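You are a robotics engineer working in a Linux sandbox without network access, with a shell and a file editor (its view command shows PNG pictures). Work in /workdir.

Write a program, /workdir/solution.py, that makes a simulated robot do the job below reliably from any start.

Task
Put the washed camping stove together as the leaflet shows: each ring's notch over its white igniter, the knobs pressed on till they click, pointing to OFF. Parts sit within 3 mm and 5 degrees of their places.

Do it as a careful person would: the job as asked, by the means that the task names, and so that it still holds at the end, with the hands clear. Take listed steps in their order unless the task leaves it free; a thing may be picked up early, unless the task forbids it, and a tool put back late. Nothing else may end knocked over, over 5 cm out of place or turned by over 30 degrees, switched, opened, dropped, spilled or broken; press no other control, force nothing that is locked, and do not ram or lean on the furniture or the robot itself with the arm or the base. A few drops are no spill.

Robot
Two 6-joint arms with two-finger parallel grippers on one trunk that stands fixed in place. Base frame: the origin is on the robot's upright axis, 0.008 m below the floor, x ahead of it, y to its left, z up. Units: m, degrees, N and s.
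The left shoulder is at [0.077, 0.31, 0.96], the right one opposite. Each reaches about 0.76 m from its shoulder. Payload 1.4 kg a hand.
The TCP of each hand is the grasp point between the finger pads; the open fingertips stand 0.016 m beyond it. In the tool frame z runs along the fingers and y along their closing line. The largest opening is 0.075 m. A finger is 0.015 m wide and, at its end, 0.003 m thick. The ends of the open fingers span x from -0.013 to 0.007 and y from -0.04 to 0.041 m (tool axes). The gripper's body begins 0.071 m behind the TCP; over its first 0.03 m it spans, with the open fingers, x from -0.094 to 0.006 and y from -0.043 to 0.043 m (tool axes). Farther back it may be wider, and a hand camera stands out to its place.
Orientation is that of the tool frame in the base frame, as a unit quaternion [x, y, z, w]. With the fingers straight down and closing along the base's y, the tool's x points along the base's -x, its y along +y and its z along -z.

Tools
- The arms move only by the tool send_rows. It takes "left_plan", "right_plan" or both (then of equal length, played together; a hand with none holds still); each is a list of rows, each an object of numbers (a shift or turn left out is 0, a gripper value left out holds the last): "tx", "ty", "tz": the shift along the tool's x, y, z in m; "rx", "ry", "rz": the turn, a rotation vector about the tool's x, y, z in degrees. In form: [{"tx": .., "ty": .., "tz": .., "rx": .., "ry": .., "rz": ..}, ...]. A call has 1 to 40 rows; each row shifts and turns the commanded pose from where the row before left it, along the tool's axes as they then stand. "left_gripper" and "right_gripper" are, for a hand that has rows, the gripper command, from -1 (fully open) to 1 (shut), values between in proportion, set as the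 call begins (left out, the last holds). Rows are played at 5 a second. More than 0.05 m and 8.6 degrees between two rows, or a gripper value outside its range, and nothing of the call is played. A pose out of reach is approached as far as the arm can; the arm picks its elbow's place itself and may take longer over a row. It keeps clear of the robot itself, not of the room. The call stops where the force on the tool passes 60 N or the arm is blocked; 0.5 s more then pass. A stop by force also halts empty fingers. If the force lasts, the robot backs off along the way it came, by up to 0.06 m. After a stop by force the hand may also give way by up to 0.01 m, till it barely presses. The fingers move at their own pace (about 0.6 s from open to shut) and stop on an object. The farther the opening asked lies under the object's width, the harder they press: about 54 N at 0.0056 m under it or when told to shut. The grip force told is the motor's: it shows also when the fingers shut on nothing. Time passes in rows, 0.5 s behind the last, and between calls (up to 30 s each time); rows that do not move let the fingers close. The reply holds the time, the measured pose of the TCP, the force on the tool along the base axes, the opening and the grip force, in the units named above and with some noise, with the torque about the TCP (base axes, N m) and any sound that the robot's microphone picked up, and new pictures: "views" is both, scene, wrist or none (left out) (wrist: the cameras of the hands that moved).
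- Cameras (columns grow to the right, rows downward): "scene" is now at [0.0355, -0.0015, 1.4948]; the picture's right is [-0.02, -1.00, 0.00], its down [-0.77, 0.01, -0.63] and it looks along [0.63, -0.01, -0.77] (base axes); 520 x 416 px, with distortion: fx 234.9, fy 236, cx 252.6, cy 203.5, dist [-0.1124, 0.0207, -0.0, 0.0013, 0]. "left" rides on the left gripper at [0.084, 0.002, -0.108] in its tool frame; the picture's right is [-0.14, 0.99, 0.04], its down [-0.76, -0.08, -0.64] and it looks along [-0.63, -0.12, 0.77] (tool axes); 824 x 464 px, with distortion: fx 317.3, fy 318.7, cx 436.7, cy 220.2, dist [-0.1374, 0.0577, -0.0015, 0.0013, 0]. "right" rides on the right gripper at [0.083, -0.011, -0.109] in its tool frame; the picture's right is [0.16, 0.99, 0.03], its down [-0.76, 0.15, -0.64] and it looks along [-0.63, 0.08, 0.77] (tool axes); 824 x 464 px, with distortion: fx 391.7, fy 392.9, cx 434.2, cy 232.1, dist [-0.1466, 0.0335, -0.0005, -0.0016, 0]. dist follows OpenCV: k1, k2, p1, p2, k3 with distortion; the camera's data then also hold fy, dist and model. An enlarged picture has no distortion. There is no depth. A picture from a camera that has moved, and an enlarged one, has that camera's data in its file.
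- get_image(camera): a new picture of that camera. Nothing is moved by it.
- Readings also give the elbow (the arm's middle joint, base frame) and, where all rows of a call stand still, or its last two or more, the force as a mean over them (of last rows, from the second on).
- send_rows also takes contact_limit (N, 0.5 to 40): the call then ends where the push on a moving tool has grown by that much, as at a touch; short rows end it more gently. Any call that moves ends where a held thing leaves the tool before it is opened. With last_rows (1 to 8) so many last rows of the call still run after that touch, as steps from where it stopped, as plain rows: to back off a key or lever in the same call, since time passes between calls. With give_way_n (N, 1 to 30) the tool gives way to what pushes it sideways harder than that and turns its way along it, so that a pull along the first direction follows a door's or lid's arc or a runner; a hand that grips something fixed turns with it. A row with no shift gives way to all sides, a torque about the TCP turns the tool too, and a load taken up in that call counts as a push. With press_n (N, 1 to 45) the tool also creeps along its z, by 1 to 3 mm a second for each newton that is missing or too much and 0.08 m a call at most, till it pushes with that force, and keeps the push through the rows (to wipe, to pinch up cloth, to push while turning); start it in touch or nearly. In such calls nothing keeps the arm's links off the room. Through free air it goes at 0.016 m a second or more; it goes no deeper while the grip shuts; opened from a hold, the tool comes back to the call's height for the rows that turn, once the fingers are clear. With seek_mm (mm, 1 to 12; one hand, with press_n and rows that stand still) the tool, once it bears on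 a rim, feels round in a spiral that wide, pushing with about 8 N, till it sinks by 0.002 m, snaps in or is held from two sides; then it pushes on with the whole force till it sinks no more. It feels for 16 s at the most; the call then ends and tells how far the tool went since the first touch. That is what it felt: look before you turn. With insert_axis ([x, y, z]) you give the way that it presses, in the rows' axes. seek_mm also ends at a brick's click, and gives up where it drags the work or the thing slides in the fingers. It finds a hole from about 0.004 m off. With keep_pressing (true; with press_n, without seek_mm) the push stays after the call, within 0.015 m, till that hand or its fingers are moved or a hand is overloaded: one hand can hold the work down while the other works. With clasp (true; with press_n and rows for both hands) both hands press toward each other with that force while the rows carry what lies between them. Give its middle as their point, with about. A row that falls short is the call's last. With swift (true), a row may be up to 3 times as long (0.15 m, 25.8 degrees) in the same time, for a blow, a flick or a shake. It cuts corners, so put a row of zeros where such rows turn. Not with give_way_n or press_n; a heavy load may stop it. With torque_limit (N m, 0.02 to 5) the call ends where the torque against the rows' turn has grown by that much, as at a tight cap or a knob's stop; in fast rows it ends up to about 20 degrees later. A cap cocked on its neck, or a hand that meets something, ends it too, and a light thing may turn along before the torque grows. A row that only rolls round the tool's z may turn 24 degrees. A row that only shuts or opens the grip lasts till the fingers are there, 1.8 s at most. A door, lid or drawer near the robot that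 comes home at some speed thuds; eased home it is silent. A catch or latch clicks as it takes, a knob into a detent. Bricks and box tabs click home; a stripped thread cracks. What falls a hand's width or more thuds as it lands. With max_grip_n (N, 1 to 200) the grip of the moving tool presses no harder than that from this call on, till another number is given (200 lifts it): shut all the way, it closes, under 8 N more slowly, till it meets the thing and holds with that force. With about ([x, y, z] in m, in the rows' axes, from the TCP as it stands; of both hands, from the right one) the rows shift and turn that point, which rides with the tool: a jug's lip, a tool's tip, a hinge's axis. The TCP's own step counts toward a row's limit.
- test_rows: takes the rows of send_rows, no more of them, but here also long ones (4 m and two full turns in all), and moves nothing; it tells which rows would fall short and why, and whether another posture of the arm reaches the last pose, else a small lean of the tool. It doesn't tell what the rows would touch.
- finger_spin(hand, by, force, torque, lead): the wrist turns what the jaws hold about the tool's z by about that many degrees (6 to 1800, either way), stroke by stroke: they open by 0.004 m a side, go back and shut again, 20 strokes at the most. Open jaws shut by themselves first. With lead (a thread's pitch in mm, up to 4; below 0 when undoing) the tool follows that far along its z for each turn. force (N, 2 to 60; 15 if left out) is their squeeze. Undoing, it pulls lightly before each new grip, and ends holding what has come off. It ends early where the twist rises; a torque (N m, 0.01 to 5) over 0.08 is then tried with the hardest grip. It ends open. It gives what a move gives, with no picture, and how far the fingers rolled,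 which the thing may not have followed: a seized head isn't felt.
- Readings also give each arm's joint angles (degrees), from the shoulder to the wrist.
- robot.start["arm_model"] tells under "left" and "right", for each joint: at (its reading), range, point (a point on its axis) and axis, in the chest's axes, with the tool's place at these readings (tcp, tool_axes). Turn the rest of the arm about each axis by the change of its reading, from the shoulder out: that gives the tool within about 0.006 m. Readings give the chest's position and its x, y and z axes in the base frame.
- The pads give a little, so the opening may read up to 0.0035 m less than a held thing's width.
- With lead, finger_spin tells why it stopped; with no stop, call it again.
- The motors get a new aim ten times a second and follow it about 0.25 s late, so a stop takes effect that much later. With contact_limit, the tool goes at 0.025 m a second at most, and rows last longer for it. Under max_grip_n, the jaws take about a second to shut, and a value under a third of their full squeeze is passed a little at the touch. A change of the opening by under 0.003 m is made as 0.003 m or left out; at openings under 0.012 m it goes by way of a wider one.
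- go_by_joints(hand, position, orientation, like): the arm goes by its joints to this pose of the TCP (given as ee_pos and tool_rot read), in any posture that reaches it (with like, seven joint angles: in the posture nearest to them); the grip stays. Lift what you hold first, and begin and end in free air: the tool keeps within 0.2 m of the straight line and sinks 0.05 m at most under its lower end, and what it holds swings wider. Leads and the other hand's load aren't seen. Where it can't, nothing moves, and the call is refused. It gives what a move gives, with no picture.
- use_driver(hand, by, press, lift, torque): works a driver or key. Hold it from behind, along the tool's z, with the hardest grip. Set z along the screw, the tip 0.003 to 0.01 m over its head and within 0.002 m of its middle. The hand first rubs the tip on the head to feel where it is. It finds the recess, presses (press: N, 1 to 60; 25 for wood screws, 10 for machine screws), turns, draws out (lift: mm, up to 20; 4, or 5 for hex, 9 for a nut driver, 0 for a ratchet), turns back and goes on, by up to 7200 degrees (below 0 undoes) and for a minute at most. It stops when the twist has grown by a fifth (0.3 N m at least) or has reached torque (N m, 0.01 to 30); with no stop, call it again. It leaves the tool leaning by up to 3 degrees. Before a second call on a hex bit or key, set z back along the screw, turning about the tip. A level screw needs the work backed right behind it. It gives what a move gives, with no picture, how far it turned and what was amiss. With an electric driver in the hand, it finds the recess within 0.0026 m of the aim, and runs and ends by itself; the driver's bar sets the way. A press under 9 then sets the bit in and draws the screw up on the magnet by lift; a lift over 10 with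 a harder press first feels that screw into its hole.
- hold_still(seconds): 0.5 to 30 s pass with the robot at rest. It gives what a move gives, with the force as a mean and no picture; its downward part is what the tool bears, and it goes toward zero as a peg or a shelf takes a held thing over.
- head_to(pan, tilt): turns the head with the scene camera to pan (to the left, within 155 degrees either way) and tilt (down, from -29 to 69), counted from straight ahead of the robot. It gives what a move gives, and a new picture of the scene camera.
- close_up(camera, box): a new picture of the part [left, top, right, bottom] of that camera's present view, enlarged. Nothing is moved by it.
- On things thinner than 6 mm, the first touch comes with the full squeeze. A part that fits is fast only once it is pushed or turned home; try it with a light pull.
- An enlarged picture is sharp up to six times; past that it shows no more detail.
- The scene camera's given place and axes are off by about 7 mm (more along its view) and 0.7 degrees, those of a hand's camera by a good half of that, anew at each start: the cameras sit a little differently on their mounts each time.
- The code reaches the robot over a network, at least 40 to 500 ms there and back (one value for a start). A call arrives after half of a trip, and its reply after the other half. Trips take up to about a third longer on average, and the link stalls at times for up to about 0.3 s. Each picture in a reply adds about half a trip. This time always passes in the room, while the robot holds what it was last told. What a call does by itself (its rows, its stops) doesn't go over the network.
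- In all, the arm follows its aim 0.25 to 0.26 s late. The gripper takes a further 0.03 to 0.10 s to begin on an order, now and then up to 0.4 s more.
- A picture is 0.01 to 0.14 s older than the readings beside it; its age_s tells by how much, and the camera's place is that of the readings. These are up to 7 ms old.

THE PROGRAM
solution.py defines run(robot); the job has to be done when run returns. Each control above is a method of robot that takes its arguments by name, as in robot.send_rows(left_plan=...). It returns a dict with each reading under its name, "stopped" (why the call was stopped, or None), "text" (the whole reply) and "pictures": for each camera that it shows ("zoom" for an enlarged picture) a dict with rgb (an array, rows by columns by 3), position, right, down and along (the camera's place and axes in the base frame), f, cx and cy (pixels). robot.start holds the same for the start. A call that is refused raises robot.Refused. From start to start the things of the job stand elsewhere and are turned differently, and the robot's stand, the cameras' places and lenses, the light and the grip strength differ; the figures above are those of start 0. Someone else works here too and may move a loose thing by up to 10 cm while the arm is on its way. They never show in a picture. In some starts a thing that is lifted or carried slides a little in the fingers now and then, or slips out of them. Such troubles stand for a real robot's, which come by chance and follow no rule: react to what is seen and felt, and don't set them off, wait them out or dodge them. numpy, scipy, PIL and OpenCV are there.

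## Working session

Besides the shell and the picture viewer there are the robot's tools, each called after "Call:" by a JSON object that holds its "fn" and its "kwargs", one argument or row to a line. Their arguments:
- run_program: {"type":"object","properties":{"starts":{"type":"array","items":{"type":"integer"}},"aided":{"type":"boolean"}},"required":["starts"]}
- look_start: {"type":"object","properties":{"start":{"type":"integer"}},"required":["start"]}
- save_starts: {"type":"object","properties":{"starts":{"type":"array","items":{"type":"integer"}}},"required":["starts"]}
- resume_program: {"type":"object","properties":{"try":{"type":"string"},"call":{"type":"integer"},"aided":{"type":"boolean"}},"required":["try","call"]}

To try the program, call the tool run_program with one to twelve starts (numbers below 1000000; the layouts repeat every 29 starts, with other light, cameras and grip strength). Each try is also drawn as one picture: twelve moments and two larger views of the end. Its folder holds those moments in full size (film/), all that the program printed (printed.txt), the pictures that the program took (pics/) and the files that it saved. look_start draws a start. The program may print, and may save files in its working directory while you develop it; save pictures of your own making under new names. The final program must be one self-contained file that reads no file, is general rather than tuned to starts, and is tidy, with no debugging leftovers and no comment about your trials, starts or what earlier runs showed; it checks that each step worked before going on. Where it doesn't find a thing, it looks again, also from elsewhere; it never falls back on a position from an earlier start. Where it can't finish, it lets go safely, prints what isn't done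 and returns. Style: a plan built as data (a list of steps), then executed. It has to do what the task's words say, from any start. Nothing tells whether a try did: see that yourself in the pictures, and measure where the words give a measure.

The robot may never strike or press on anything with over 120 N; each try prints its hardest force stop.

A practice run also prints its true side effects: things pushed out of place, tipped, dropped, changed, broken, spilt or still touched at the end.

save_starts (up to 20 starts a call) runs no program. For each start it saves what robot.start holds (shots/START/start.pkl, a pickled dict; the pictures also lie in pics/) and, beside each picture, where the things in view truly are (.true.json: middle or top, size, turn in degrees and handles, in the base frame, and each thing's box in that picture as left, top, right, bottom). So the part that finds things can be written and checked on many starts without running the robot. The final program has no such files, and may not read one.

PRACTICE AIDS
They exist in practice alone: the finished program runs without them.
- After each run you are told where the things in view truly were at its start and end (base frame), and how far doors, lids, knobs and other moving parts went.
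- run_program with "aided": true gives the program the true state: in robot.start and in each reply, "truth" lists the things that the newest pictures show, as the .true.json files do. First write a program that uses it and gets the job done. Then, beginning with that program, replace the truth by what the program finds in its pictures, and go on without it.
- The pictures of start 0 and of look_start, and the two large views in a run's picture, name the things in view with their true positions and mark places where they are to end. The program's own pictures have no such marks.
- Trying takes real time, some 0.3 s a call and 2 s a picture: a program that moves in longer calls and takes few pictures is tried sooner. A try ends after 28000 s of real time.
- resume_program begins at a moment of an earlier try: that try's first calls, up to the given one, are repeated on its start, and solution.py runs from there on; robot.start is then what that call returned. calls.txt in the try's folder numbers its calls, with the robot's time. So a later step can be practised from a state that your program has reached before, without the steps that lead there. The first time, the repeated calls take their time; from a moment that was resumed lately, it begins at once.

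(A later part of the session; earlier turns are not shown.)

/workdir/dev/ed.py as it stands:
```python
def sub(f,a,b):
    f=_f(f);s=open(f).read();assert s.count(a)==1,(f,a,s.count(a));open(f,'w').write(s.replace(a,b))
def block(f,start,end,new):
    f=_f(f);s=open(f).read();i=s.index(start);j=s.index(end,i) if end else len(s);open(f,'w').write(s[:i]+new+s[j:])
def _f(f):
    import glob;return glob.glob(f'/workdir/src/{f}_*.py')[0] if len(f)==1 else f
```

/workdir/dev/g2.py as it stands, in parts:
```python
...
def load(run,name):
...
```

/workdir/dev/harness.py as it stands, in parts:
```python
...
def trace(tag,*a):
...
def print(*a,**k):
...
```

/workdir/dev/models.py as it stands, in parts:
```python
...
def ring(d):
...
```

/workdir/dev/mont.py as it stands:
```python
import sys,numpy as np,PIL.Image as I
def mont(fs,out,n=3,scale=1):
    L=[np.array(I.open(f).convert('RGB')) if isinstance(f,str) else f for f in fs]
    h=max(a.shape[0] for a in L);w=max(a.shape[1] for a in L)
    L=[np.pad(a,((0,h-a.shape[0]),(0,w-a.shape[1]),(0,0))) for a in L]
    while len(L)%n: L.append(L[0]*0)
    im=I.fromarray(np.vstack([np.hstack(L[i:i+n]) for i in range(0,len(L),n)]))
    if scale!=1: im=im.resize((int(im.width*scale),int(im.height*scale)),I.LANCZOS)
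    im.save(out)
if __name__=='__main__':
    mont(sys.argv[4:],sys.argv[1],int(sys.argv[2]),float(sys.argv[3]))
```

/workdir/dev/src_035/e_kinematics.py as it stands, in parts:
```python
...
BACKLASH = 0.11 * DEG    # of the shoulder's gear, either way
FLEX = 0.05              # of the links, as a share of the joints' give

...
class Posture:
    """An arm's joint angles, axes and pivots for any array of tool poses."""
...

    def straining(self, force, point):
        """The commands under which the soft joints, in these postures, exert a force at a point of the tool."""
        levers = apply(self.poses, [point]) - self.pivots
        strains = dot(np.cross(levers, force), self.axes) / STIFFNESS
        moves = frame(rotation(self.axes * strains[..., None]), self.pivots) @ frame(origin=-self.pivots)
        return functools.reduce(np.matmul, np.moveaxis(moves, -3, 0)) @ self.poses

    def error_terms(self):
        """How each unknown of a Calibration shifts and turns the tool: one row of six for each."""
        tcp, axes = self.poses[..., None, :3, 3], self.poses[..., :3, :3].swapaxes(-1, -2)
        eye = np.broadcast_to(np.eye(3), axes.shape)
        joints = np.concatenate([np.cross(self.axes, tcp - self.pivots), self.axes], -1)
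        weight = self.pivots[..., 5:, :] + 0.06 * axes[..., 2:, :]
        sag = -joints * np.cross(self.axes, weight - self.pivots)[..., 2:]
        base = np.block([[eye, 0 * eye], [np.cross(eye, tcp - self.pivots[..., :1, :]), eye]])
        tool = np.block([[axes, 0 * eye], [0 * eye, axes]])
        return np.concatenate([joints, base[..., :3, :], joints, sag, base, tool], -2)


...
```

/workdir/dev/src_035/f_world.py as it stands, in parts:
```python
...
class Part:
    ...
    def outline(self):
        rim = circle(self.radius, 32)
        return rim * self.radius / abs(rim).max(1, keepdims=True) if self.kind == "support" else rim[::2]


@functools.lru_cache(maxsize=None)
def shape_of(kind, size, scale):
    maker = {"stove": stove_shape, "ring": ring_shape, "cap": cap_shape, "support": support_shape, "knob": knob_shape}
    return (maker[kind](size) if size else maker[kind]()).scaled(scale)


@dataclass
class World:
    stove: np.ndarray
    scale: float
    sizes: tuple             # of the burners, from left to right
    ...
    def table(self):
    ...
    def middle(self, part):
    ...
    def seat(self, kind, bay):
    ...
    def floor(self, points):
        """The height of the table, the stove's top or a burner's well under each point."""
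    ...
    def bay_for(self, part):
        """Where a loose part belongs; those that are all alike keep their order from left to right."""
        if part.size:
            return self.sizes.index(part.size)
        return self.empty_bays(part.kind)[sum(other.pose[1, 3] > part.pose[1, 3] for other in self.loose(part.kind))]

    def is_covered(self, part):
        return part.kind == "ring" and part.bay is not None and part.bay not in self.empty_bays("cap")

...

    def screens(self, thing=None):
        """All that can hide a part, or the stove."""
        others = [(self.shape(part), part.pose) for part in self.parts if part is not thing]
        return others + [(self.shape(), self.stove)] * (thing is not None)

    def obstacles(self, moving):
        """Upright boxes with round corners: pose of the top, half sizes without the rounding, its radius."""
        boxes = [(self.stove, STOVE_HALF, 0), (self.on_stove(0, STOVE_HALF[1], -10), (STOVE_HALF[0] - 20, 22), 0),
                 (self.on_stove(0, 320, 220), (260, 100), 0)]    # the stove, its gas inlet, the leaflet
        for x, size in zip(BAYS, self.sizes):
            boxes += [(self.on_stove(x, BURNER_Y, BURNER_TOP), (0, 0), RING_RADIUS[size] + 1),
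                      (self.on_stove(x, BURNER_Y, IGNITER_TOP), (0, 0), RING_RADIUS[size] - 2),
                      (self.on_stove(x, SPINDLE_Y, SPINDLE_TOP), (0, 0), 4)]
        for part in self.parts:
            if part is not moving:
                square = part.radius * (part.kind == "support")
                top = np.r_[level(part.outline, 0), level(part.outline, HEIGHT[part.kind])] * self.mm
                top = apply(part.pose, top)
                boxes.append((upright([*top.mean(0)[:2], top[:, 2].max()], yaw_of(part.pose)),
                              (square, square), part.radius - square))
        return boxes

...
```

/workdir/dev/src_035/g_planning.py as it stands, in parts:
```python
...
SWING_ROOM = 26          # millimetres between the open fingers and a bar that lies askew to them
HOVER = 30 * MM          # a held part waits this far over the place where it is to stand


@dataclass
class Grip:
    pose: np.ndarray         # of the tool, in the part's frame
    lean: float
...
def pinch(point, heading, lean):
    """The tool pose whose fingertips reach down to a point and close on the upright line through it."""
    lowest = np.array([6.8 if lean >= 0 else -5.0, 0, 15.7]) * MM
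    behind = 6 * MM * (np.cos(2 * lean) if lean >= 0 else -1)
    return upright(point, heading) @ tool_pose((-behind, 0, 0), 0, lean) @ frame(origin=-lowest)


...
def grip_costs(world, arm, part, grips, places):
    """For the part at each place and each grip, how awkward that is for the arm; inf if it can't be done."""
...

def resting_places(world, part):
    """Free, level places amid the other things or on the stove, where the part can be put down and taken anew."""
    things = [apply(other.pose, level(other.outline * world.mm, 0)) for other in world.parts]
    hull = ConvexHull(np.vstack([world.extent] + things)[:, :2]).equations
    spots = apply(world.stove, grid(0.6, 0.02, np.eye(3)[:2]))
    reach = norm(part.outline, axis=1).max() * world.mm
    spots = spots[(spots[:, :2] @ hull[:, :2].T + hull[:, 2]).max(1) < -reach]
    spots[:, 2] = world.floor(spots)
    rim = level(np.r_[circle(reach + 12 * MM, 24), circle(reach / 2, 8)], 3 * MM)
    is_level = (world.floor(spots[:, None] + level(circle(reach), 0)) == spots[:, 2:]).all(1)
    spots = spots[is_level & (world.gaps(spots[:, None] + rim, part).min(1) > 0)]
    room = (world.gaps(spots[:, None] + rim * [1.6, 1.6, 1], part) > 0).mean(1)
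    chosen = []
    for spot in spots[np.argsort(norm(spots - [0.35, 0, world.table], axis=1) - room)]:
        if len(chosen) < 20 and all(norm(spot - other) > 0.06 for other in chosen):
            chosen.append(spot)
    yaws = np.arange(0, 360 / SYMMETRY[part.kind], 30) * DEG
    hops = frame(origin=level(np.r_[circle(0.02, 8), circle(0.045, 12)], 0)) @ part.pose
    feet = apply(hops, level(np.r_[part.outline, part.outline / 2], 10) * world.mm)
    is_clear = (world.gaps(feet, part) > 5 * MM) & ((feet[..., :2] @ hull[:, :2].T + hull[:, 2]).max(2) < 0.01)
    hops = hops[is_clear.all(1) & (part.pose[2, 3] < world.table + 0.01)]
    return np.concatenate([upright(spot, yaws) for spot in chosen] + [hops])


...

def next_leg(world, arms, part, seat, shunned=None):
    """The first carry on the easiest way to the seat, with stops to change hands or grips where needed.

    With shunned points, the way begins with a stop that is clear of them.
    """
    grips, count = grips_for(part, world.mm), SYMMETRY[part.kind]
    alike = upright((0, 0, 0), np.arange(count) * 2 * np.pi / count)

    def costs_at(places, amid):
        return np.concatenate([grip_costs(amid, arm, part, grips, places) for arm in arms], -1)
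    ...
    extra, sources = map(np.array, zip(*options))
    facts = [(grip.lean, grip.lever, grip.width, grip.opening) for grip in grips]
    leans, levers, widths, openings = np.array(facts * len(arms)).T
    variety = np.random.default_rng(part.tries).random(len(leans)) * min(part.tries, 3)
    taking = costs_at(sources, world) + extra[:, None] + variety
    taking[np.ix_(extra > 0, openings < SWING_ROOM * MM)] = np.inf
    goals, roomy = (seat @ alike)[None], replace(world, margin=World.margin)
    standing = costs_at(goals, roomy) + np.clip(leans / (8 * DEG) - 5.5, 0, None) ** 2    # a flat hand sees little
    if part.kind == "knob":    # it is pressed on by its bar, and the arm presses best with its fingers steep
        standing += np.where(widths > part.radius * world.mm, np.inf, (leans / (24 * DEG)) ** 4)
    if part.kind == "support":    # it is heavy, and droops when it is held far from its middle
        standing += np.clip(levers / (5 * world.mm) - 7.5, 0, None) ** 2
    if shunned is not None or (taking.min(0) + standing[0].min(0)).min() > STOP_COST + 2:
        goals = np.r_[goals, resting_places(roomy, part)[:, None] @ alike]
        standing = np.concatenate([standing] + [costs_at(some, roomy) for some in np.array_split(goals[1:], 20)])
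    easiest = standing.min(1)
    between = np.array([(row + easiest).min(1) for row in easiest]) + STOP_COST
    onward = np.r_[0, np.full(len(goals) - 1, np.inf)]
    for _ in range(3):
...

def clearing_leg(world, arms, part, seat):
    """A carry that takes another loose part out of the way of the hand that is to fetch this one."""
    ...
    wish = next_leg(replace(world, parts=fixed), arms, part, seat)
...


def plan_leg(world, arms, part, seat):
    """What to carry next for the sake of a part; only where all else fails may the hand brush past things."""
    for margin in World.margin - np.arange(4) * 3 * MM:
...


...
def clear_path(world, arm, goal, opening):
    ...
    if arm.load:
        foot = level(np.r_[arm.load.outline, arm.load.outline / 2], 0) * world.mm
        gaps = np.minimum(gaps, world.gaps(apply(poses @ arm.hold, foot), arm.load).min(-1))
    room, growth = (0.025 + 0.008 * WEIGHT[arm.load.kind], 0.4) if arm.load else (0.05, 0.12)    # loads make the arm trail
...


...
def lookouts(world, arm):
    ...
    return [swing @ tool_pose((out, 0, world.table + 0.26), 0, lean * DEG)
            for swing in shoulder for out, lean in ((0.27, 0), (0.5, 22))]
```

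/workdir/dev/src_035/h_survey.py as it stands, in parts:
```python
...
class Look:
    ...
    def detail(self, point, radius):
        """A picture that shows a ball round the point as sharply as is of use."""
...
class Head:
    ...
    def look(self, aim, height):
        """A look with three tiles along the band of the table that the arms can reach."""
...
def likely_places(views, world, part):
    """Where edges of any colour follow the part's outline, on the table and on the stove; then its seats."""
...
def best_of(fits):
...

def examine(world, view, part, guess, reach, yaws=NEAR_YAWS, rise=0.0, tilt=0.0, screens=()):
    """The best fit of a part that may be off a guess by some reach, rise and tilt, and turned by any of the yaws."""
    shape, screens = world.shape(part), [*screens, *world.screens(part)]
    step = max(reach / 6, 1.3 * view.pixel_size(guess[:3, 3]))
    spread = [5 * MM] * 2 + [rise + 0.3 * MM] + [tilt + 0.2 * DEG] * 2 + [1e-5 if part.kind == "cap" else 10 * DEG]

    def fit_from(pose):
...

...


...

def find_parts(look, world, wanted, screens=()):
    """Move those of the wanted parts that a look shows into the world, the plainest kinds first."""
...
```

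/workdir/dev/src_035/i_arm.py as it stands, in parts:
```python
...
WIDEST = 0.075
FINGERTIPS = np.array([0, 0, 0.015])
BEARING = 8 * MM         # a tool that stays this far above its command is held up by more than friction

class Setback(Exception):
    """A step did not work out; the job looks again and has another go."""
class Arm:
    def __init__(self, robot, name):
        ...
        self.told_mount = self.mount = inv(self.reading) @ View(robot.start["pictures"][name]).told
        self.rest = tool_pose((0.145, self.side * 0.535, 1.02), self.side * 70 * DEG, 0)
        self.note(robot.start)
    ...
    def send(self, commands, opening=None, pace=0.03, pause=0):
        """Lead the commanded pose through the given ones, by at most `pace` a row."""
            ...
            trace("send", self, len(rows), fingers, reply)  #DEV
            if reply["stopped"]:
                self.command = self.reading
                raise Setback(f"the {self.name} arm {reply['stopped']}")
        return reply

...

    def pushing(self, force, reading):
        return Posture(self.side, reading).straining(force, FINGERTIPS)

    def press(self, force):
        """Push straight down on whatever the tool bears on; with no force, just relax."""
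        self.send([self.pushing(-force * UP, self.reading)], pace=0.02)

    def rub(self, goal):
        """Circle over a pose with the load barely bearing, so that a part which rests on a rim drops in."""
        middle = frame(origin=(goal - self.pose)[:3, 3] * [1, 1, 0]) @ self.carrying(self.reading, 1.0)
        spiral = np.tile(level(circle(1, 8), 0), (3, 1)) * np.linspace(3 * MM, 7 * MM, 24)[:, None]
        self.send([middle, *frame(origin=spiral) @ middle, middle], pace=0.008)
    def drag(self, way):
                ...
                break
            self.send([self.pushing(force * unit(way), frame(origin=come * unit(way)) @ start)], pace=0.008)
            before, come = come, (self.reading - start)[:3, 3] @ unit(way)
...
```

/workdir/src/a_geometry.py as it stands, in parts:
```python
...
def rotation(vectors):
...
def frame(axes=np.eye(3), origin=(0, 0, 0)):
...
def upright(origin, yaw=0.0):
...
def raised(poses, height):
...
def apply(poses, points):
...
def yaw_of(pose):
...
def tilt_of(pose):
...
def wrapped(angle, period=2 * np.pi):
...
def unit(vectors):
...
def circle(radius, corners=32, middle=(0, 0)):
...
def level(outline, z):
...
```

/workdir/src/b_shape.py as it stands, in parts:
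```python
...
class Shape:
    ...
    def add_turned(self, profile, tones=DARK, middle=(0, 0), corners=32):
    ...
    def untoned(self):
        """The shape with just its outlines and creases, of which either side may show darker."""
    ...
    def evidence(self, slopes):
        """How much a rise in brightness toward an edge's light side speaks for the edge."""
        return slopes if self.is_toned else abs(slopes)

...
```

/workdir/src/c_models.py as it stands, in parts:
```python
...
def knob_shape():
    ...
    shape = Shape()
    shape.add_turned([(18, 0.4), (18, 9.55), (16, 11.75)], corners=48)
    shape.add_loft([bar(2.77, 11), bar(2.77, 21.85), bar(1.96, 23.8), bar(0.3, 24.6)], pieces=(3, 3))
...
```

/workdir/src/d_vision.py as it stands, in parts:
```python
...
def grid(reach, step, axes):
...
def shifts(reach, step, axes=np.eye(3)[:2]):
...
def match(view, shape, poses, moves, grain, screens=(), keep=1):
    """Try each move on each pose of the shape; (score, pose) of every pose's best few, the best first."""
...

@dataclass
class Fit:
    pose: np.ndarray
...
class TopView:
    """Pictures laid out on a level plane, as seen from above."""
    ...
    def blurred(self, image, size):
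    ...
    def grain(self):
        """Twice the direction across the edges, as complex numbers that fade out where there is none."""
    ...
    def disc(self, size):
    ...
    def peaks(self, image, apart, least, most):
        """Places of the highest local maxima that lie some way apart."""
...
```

```bash
cd /workdir/dev && cat > e.py <<'E'
from ed import *
sub('b','''        return slopes if self.is_toned else abs(slopes)''','''        return slopes if self.is_toned else 1.4 * abs(slopes)    # creases are faint''')
sub('c','shape.add_turned([(18, 0.4), (18, 9.55), (16, 11.75)], corners=48)','shape.add_turned([(3.3, 3), (3.3, 0.4), (18, 0.4), (18, 9.55), (16, 11.75)], corners=48)')
# ---- world
sub('f','''        return rim * self.radius / abs(rim).max(1, keepdims=True) if self.kind == "support" else rim[::2]
''','''        return rim * self.radius / abs(rim).max(1, keepdims=True) if self.kind == "support" else rim[::2]

    @property
    def hull(self):
        """Points on the rims by which it can rest on a plane."""
        shares = {"ring": [(0.5, 0), (1, RING_SPIGOT), (1, RING_TOP)], "knob": [(1, 0), (1, 10), (0.45, 25)],
                  "cap": [(0.55, 0), (1, CAP_SPIGOT), (1, 9), (0.6, 11)], "support": [(1, 0), (1, HEIGHT["support"])]}
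        return np.vstack([level(self.outline * share, z) for share, z in shares[self.kind]])

    @property
    def is_tumbled(self):
        return self.kind != "support" and self.pose is not None and tilt_of(self.pose) > 12 * DEG
''')
sub('f','''        """Where a loose part belongs; those that are all alike keep their order from left to right."""
        if part.size:
''','''        """Where a part belongs; those that are all alike keep their order from left to right."""
        if part.bay is not None:
            return part.bay
        if part.size:
''')
block('f','    def is_covered(','    def screens(','''    def body(self, part):
        return apply(part.pose, part.hull * self.mm)

    def lying_over(self, part):
        """The parts that overlap this one from above, the highest last."""
        def top(thing):
            return self.body(thing)[:, 2].max()

        near = [other for other in self.parts
                if norm((self.middle(other) - self.middle(part))[:2]) < (other.radius + part.radius - 5) * self.mm]
        return sorted((other for other in near if top(other) > top(part)), key=top)

    def is_seated(self, part, bay):
        """Whether a part has sunk into its place, which then leaves it less play than the tolerances."""
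        miss = inv(self.seat(part.kind, bay)) @ part.pose
        turn = 0 if part.kind == "cap" else wrapped(yaw_of(miss), 2 * np.pi / SYMMETRY[part.kind])
        return (norm(miss[:2, 3]) < (4.5 if part.kind == "cap" else 2.8) * MM and abs(miss[2, 3]) < 1.6 * MM
                and tilt_of(miss) < 3 * DEG and abs(turn) < 3.5 * DEG)

''')
sub('f','''                square = part.radius * (part.kind == "support")
                top = np.r_[level(part.outline, 0), level(part.outline, HEIGHT[part.kind])] * self.mm
                top = apply(part.pose, top)
                boxes.append((upright([*top.mean(0)[:2], top[:, 2].max()], yaw_of(part.pose)),''','''                square, body = part.radius * (part.kind == "support"), self.body(part)
                boxes.append((upright([*body.mean(0)[:2], body[:, 2].max()], yaw_of(part.pose)),''')
# ---- planning
sub('g','''HOVER = 30 * MM          # a held part waits this far over the place where it is to stand
''','''HOVER = 30 * MM          # a held part waits this far over the place where it is to stand
WAIST = {"ring": 18, "cap": 7, "knob": 5}    # the height at which a round part is widest
# The tilts in degrees at which a round part can come to rest, and the greatest from which it falls upright.
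LYING = {"ring": (0, 48, 90, 180), "cap": (0, 180), "knob": (0, 88, 130, 180)}
TOPPLING = {"ring": 20, "cap": 76, "knob": 48}
''')
sub('g','behind = 6 * MM * (np.cos(2 * lean) if lean >= 0 else -1)','behind = 6 * MM * (np.cos(2 * lean) if lean >= 0 else -np.cos(3 * lean))')
block('g','def resting_places(','@dataclass\nclass Leg','''def overhang(world, points):
    """How far each point lies outside the ground that the things show to be table."""
    things = np.vstack([world.extent] + [world.body(part) for part in world.parts])
    sides = ConvexHull(things[:, :2]).equations
    return (points[..., :2] @ sides[:, :2].T + sides[:, 2]).max(-1)


def free_spots(world, part):
    """Level spots amid the other things or on the stove with room for the part, the handiest first."""
    spots = apply(world.stove, grid(0.6, 0.02, np.eye(3)[:2]))
    reach = norm(part.outline, axis=1).max() * world.mm
    spots = spots[overhang(world, spots) < -reach]
    spots[:, 2] = world.floor(spots)
    rim = level(np.r_[circle(reach + 12 * MM, 24), circle(reach / 2, 8)], 3 * MM)
    is_level = (world.floor(spots[:, None] + level(circle(reach), 0)) == spots[:, 2:]).all(1)
    spots = spots[is_level & (world.gaps(spots[:, None] + rim, part).min(1) > 0)]
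    room = (world.gaps(spots[:, None] + rim * [1.6, 1.6, 1], part) > 0).mean(1)
    chosen = []
    for spot in spots[np.argsort(norm(spots - [0.35, 0, world.table], axis=1) - room)]:
        if len(chosen) < 20 and all(norm(spot - other) > 0.06 for other in chosen):
            chosen.append(spot)
    return chosen


def resting_places(world, part):
    """Poses in which the part can be put down and taken anew: on free spots, or a short hop away."""
    yaws = np.arange(0, 360 / SYMMETRY[part.kind], 30) * DEG
    hops = frame(origin=level(np.r_[circle(0.02, 8), circle(0.045, 12)], 0)) @ part.pose
    feet = apply(hops, level(np.r_[part.outline, part.outline / 2], 10) * world.mm)
    is_clear = (world.gaps(feet, part) > 5 * MM) & (overhang(world, feet) < 0.01)
    is_on_table = part.pose[2, 3] < world.table + 0.01 and tilt_of(part.pose) < 3 * DEG
    return np.concatenate([upright(spot, yaws) for spot in free_spots(world, part)] + [hops[is_clear.all(1) & is_on_table]])


''')
sub('g','def next_leg(world, arms, part, seat, shunned=None):\n    """The first carry on','def carrying_leg(world, arms, part, seat, shunned):\n    """The first carry on')
sub('g','''    if part.kind == "knob":    # it is pressed on by its bar, and the arm presses best with its fingers steep
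        standing += np.where(widths > part.radius * world.mm, np.inf, (leans / (24 * DEG)) ** 4)
''','''    if part.kind == "knob":    # it is pressed on by its bar, best in a stiff posture
        tools = seat @ np.array([grip.pose for grip in grips])
        gives = np.concatenate([Posture(arm.side, tools).give(-40 * UP) for arm in arms])
        standing += np.where(widths > part.radius * world.mm, np.inf, 5 * (gives / MOST_GIVE) ** 6)
''')
sub('g','def clearing_leg(','''def resting_on(world, part, poses, height):
    """The poses, raised or lowered till the part just touches a level plane."""
    return raised(poses, height - apply(poses, part.hull * world.mm)[..., 2].min(-1))


def righting_leg(world, arms, part):
    """A carry that swings a tumbled part round the closing line, as far toward upright as a hand can."""
    def lying(waist, bearing, tilt):
        return upright(waist, bearing) @ frame(rotation((0, tilt, 0))) @ raised(np.eye(4), -WAIST[part.kind] * world.mm)

    waist, tilt = apply(part.pose, UP * WAIST[part.kind] * world.mm), tilt_of(part.pose)
    depth = min(7 * MM, waist[2] - world.floor(waist) - 1 * MM)
    width, around = 2 * part.radius * world.mm, np.arange(0, 360, 15) * DEG
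    grips = [Grip(inv(lying((0, 0, 0), 0, tilt)) @ pinch(-depth * UP, heading, lean), lean, 0, width, width + play * MM, extra)
             for heading in (0, np.pi) for lean in np.arange(-30, 70, 10) * DEG for play, extra in ((12, 0), (5, 2))]
    sources = lying(waist, np.arctan2(part.pose[1, 2], part.pose[0, 2]) + around, tilt)
    askew = norm(sources[:, :3, 2] - part.pose[:3, 2], axis=1)    # the closing pads put a little of that right
    sources, askew = sources[askew < 0.4], askew[askew < 0.4]
    goals, remaining = [], []
    for rank, spot in enumerate(free_spots(world, part)):
        for end in np.r_[np.linspace(0, TOPPLING[part.kind], 6), LYING[part.kind][1:]]:
            topple = part.radius * world.mm * np.sin(end * DEG) ** 2 * (end <= TOPPLING[part.kind])
            goals += list(resting_on(world, part, upright(spot, around[::2]) @ lying((topple, 0, 0), 0, end * DEG), spot[2]))
            remaining += [end / 6 + 3 * STOP_COST * (end > TOPPLING[part.kind]) + rank / 5] * len(around[::2])
    legs = []
    for arm in arms:
        taking = grip_costs(world, arm, part, grips, sources) + 20 * askew[:, None]
        totals = taking.min(0) + grip_costs(replace(world, margin=World.margin), arm, part, grips, np.array(goals))
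        totals += np.array(remaining)[:, None]
        goal, choice = np.unravel_index(totals.argmin(), totals.shape)
        legs.append((totals.min(), Leg(part, arm, grips[choice], sources[taking[:, choice].argmin()], goals[goal], False)))
    total, leg = min(legs, key=lambda pair: pair[0])
    return leg if total < np.inf else None


def next_leg(world, arms, part, seat, shunned=None):
    """The next carry for the sake of a part: what lies over it goes first, and it is stood up before it travels."""
    if above := world.lying_over(part):
        return next_leg(world, arms, above[-1], world.seat(above[-1].kind, world.bay_for(above[-1])), world.body(part))
    return righting_leg(world, arms, part) if part.is_tumbled else carrying_leg(world, arms, part, seat, shunned)


def clearing_leg(''')
sub('g','''"""What to carry next for the sake of a part; only where all else fails may the hand brush past things."""''','''"""What to carry next; only where all else fails may the hand brush past things."""''')
sub('g','''        foot = level(np.r_[arm.load.outline, arm.load.outline / 2], 0) * world.mm
        gaps = np.minimum(gaps, world.gaps(apply(poses @ arm.hold, foot), arm.load).min(-1))''','''        body = np.r_[arm.load.hull, level(arm.load.outline / 2, 0)] * world.mm
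        gaps = np.minimum(gaps, world.gaps(apply(poses @ arm.hold, body), arm.load).min(-1))''')
sub('g','((0.27, 0), (0.5, 22))','((0.27, 8), (0.44, 24))')
# ---- kinematics
sub('e','''FLEX = 0.05 ''','''MOST_GIVE = 0.218        # a tool that stays much farther from its command counts as blocked
FINGERTIPS = np.array([0, 0, 0.015])
FLEX = 0.05 ''')
sub('e','    def straining(self, force, point):','    def straining(self, force, point=FINGERTIPS):')
sub('e','    def error_terms(self):','''    def give(self, force):
        return norm((self.straining(force) - self.poses)[..., :3, 3], axis=-1)

    def error_terms(self):''')
# ---- survey
sub('h','''    shape, screens = world.shape(part), [*screens, *world.screens(part)]
    step = max(''','''    shape, screens = world.shape(part), [*screens, *world.screens(part)]
    if replace(part, pose=guess).is_tumbled:
        return best_of(contour_fits(world, view, part, guess[None], reach, screens, keep=5))
    step = max(''')
sub('h','def examine(world','''def contour_fits(world, view, part, poses, reach, screens, keep=1):
    """Fits of a part's outlines and creases, begun from those of the poses that match best within some reach."""
    shape, step = world.shape(part).untoned(), max(reach / 7, 1.5 * MM)
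    return [fit([view], shape, pose, [5 * MM, 5 * MM, 2 * MM] + [10 * DEG] * 3, np.r_[2 * step, FINE], screens,
                frame(origin=world.middle(replace(part, pose=pose))))
            for _, pose in match(view, shape, poses, shifts(reach, step), step / 2.2, screens, keep)[:16]]


def examine(world''')
block('h','def find_parts(',None,'''def turn_under_cap(world, view, ring, fingers):
    """How far a ring is turned on its burner, as told by the slots that peep out under the cap; 0 if none do."""
    slimmer = frame(np.diag([0.9, 0.9, 1]), 1 * MM * UP)
    parts = [replace(part, pose=part.pose @ slimmer) if part.kind == "cap" else part for part in world.parts]
    result = examine(replace(world, parts=parts), view, ring, ring.pose, 2 * MM, rise=1 * MM, screens=[fingers])
    return yaw_of(inv(world.stove) @ result.pose) * (result.quality > 0.4)


def either_side_up(world, view, cap, pose, screens):
    """The pose of a cap with this outline, upside down if its spigot shows."""
    turned_over = pose @ frame(rotation((0, np.pi, 0)), 2 * WAIST["cap"] * world.mm * UP)
    poses = sorted([pose, turned_over], key=tilt_of)
    plain, spigot = (fit([view], world.shape(cap).untoned(), guess, [2 * MM, 2 * MM, 0.3 * MM, 0.01, 0.01, 1e-5],
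                         FINE[1:], [*screens, *world.screens(cap)]).quality for guess in poses)
    trace("side", plain, spigot)  #DEV
    return poses[int(spigot > 0.76 * plain)]


def find_standing(look, world, part, screens=()):
    """The pose of a part that a look shows level on the table or the stove, else None."""
    for place in likely_places(look.views, world, part):
        view = look.detail(place[:3, 3], 1.9 * part.radius * world.mm)
        result = examine(world, view, part, place, 10 * MM, EVERY_YAW, screens=screens)
        trace("lead", str(part), place[:3, 3], result)  #DEV
        if result.quality > CONVINCING:
            return either_side_up(world, view, part, result.pose, screens) if part.kind == "cap" else result.pose
    return None


def changed_places(look, earlier, world, part):
    """Where the part could rest so as to account for edges that an earlier look lacks."""
    lift, eye = HEIGHT[part.kind] / 2 * world.mm, look.whole.eye
    top, before = (TopView(some.views, world.table + lift) for some in (look, earlier))
    news = np.maximum(abs(top.grain()) - cv2.dilate(abs(before.grain()), top.disc(4 * MM)), 0)
    known = unit(np.array([world.middle(other) - eye for other in world.parts if other.kind == part.kind] + [UP]))
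    for point in top.peaks(top.blurred(news, 0.7 * part.radius * world.mm), 0.03, 0.02, 4):
        if norm(known - unit(point - eye), axis=1).min() > DEG:
            ray = point - lift * UP + np.outer(np.arange(0.16, -0.01, -0.002), unit(eye - point))
            on_floor, on_thing = np.argmax(ray[:, 2] < world.floor(ray)), np.argmax(world.gaps(ray) < 0)
            yield from ray[[on_floor, on_thing][:1 + (on_floor > on_thing + 4)]]


def attitudes(kind):
    """Evenly spread ways in which a fallen part may be turned."""
    most, step, spins = {"knob": (180, 18, range(0, 180, 30)), "support": (32, 8, range(0, 90, 8))}.get(kind, (180, 15, [0]))
    angles = [(bearing, tilt, spin) for tilt in range(0, most + 1, step) for spin in spins
              for bearing in np.linspace(0, 360, 1 + int(360 / step * np.sin(tilt * DEG)), endpoint=False)]
    return Rotation.from_euler("ZYZ", angles, degrees=True).as_matrix()


def find_fallen(look, earlier, world, part):
    """The pose of a part that has come to lie anyhow since an earlier look from the same place, else None."""
    def merit(result):
        is_steady = any(abs(tilt_of(result.pose) / DEG - tilt) < 5 for tilt in LYING.get(part.kind, [0]))
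        return result.quality + 0.1 * is_steady - 4 * result.pose[2, 3]

    axes, half, fits = attitudes(part.kind), HEIGHT[part.kind] / 2 * world.mm, []
    for place in changed_places(look, earlier, world, part):
        view = look.detail(place + half * UP, 1.9 * part.radius * world.mm)
        poses = frame(axes, place + half * (UP - axes[:, :, 2]))
        sunk = place[2] - apply(poses, part.hull * world.mm)[..., 2].min(1)
        poses = frame(origin=np.outer(sunk, (view.eye - place) / (view.eye - place)[2])) @ poses
        results = contour_fits(world, view, part, poses, (7 + part.radius / 3) * MM, world.screens(part))
        fits += [(result, view) for result in results if result.quality > CONVINCING and result.count > 30]
        trace("fallen", str(part), place, *[f"{r.quality:.2f}/{r.count}/{tilt_of(r.pose) / DEG:.0f}" for r in sorted(results, key=merit)[::-1][:5]])  #DEV
    if not fits:
        return None
    result, view = max(fits, key=lambda pair: merit(pair[0]))
    return either_side_up(world, view, part, result.pose, ()) if part.kind == "cap" else result.pose
''')
# ---- arm
sub('i','FINGERTIPS = np.array([0, 0, 0.015])\n','')
sub('i','self.side * 70 * DEG, 0)','self.side * 70 * DEG, 12 * DEG)')
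sub('i','''            if reply["stopped"]:
                self.command = self.reading
                raise Setback(f"the {self.name} arm {reply['stopped']}")
''','''            if reply["stopped"] or "out of reach" in reply["text"]:
                self.command = self.reading
                raise Setback(f"the {self.name} arm {reply['stopped'] or 'fell short'}")
''')
block('i','    def pushing(','    def rub(','''    def press(self, force):
        """Push down on whatever the tool bears on, and a little outward if that spares the soft wrist."""
        posture = Posture(self.side, self.reading)
        outward = np.cross(posture.axes[1], UP)
        pushes = [share * force * (slant * outward - UP) for share in np.arange(1, 0, -0.02) for slant in (0, 0.05, 0.1, 0.15, 0.2)]
        self.send([posture.straining(next(push for push in pushes if posture.give(push) < MOST_GIVE))], pace=0.02)

''')
sub('i','''            self.send([self.pushing(force * unit(way), frame(origin=come * unit(way)) @ start)], pace=0.008)''','''            posture = Posture(self.side, frame(origin=come * unit(way)) @ start)
            self.send([posture.straining(force * unit(way))], pace=0.008)''')
E
python e.py; python - <<'E'
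from lib import *
for r,l in ((.48,20),(.54,20),(.58,27),(.62,34)):
    p=Posture(1,pinch((.06+r,.3,.80),0,l*DEG));o=np.cross(p.axes[1],UP);print(r,o,[round(float(p.give(40*(s*o-UP))),3) for s in (0,.05,.1,.15,.2,.3)])
E
```

```text
0.48 [1. 0. 0.] [0.181, 0.17, 0.159, 0.148, 0.137, 0.117]
0.54 [1. 0. 0.] [0.205, 0.196, 0.187, 0.178, 0.169, 0.152]
0.58 [1. 0. 0.] [0.249, 0.24, 0.231, 0.221, 0.211, 0.192]
0.62 [1. 0. 0.] [0.295, 0.287, 0.278, 0.268, 0.259, 0.239]
```

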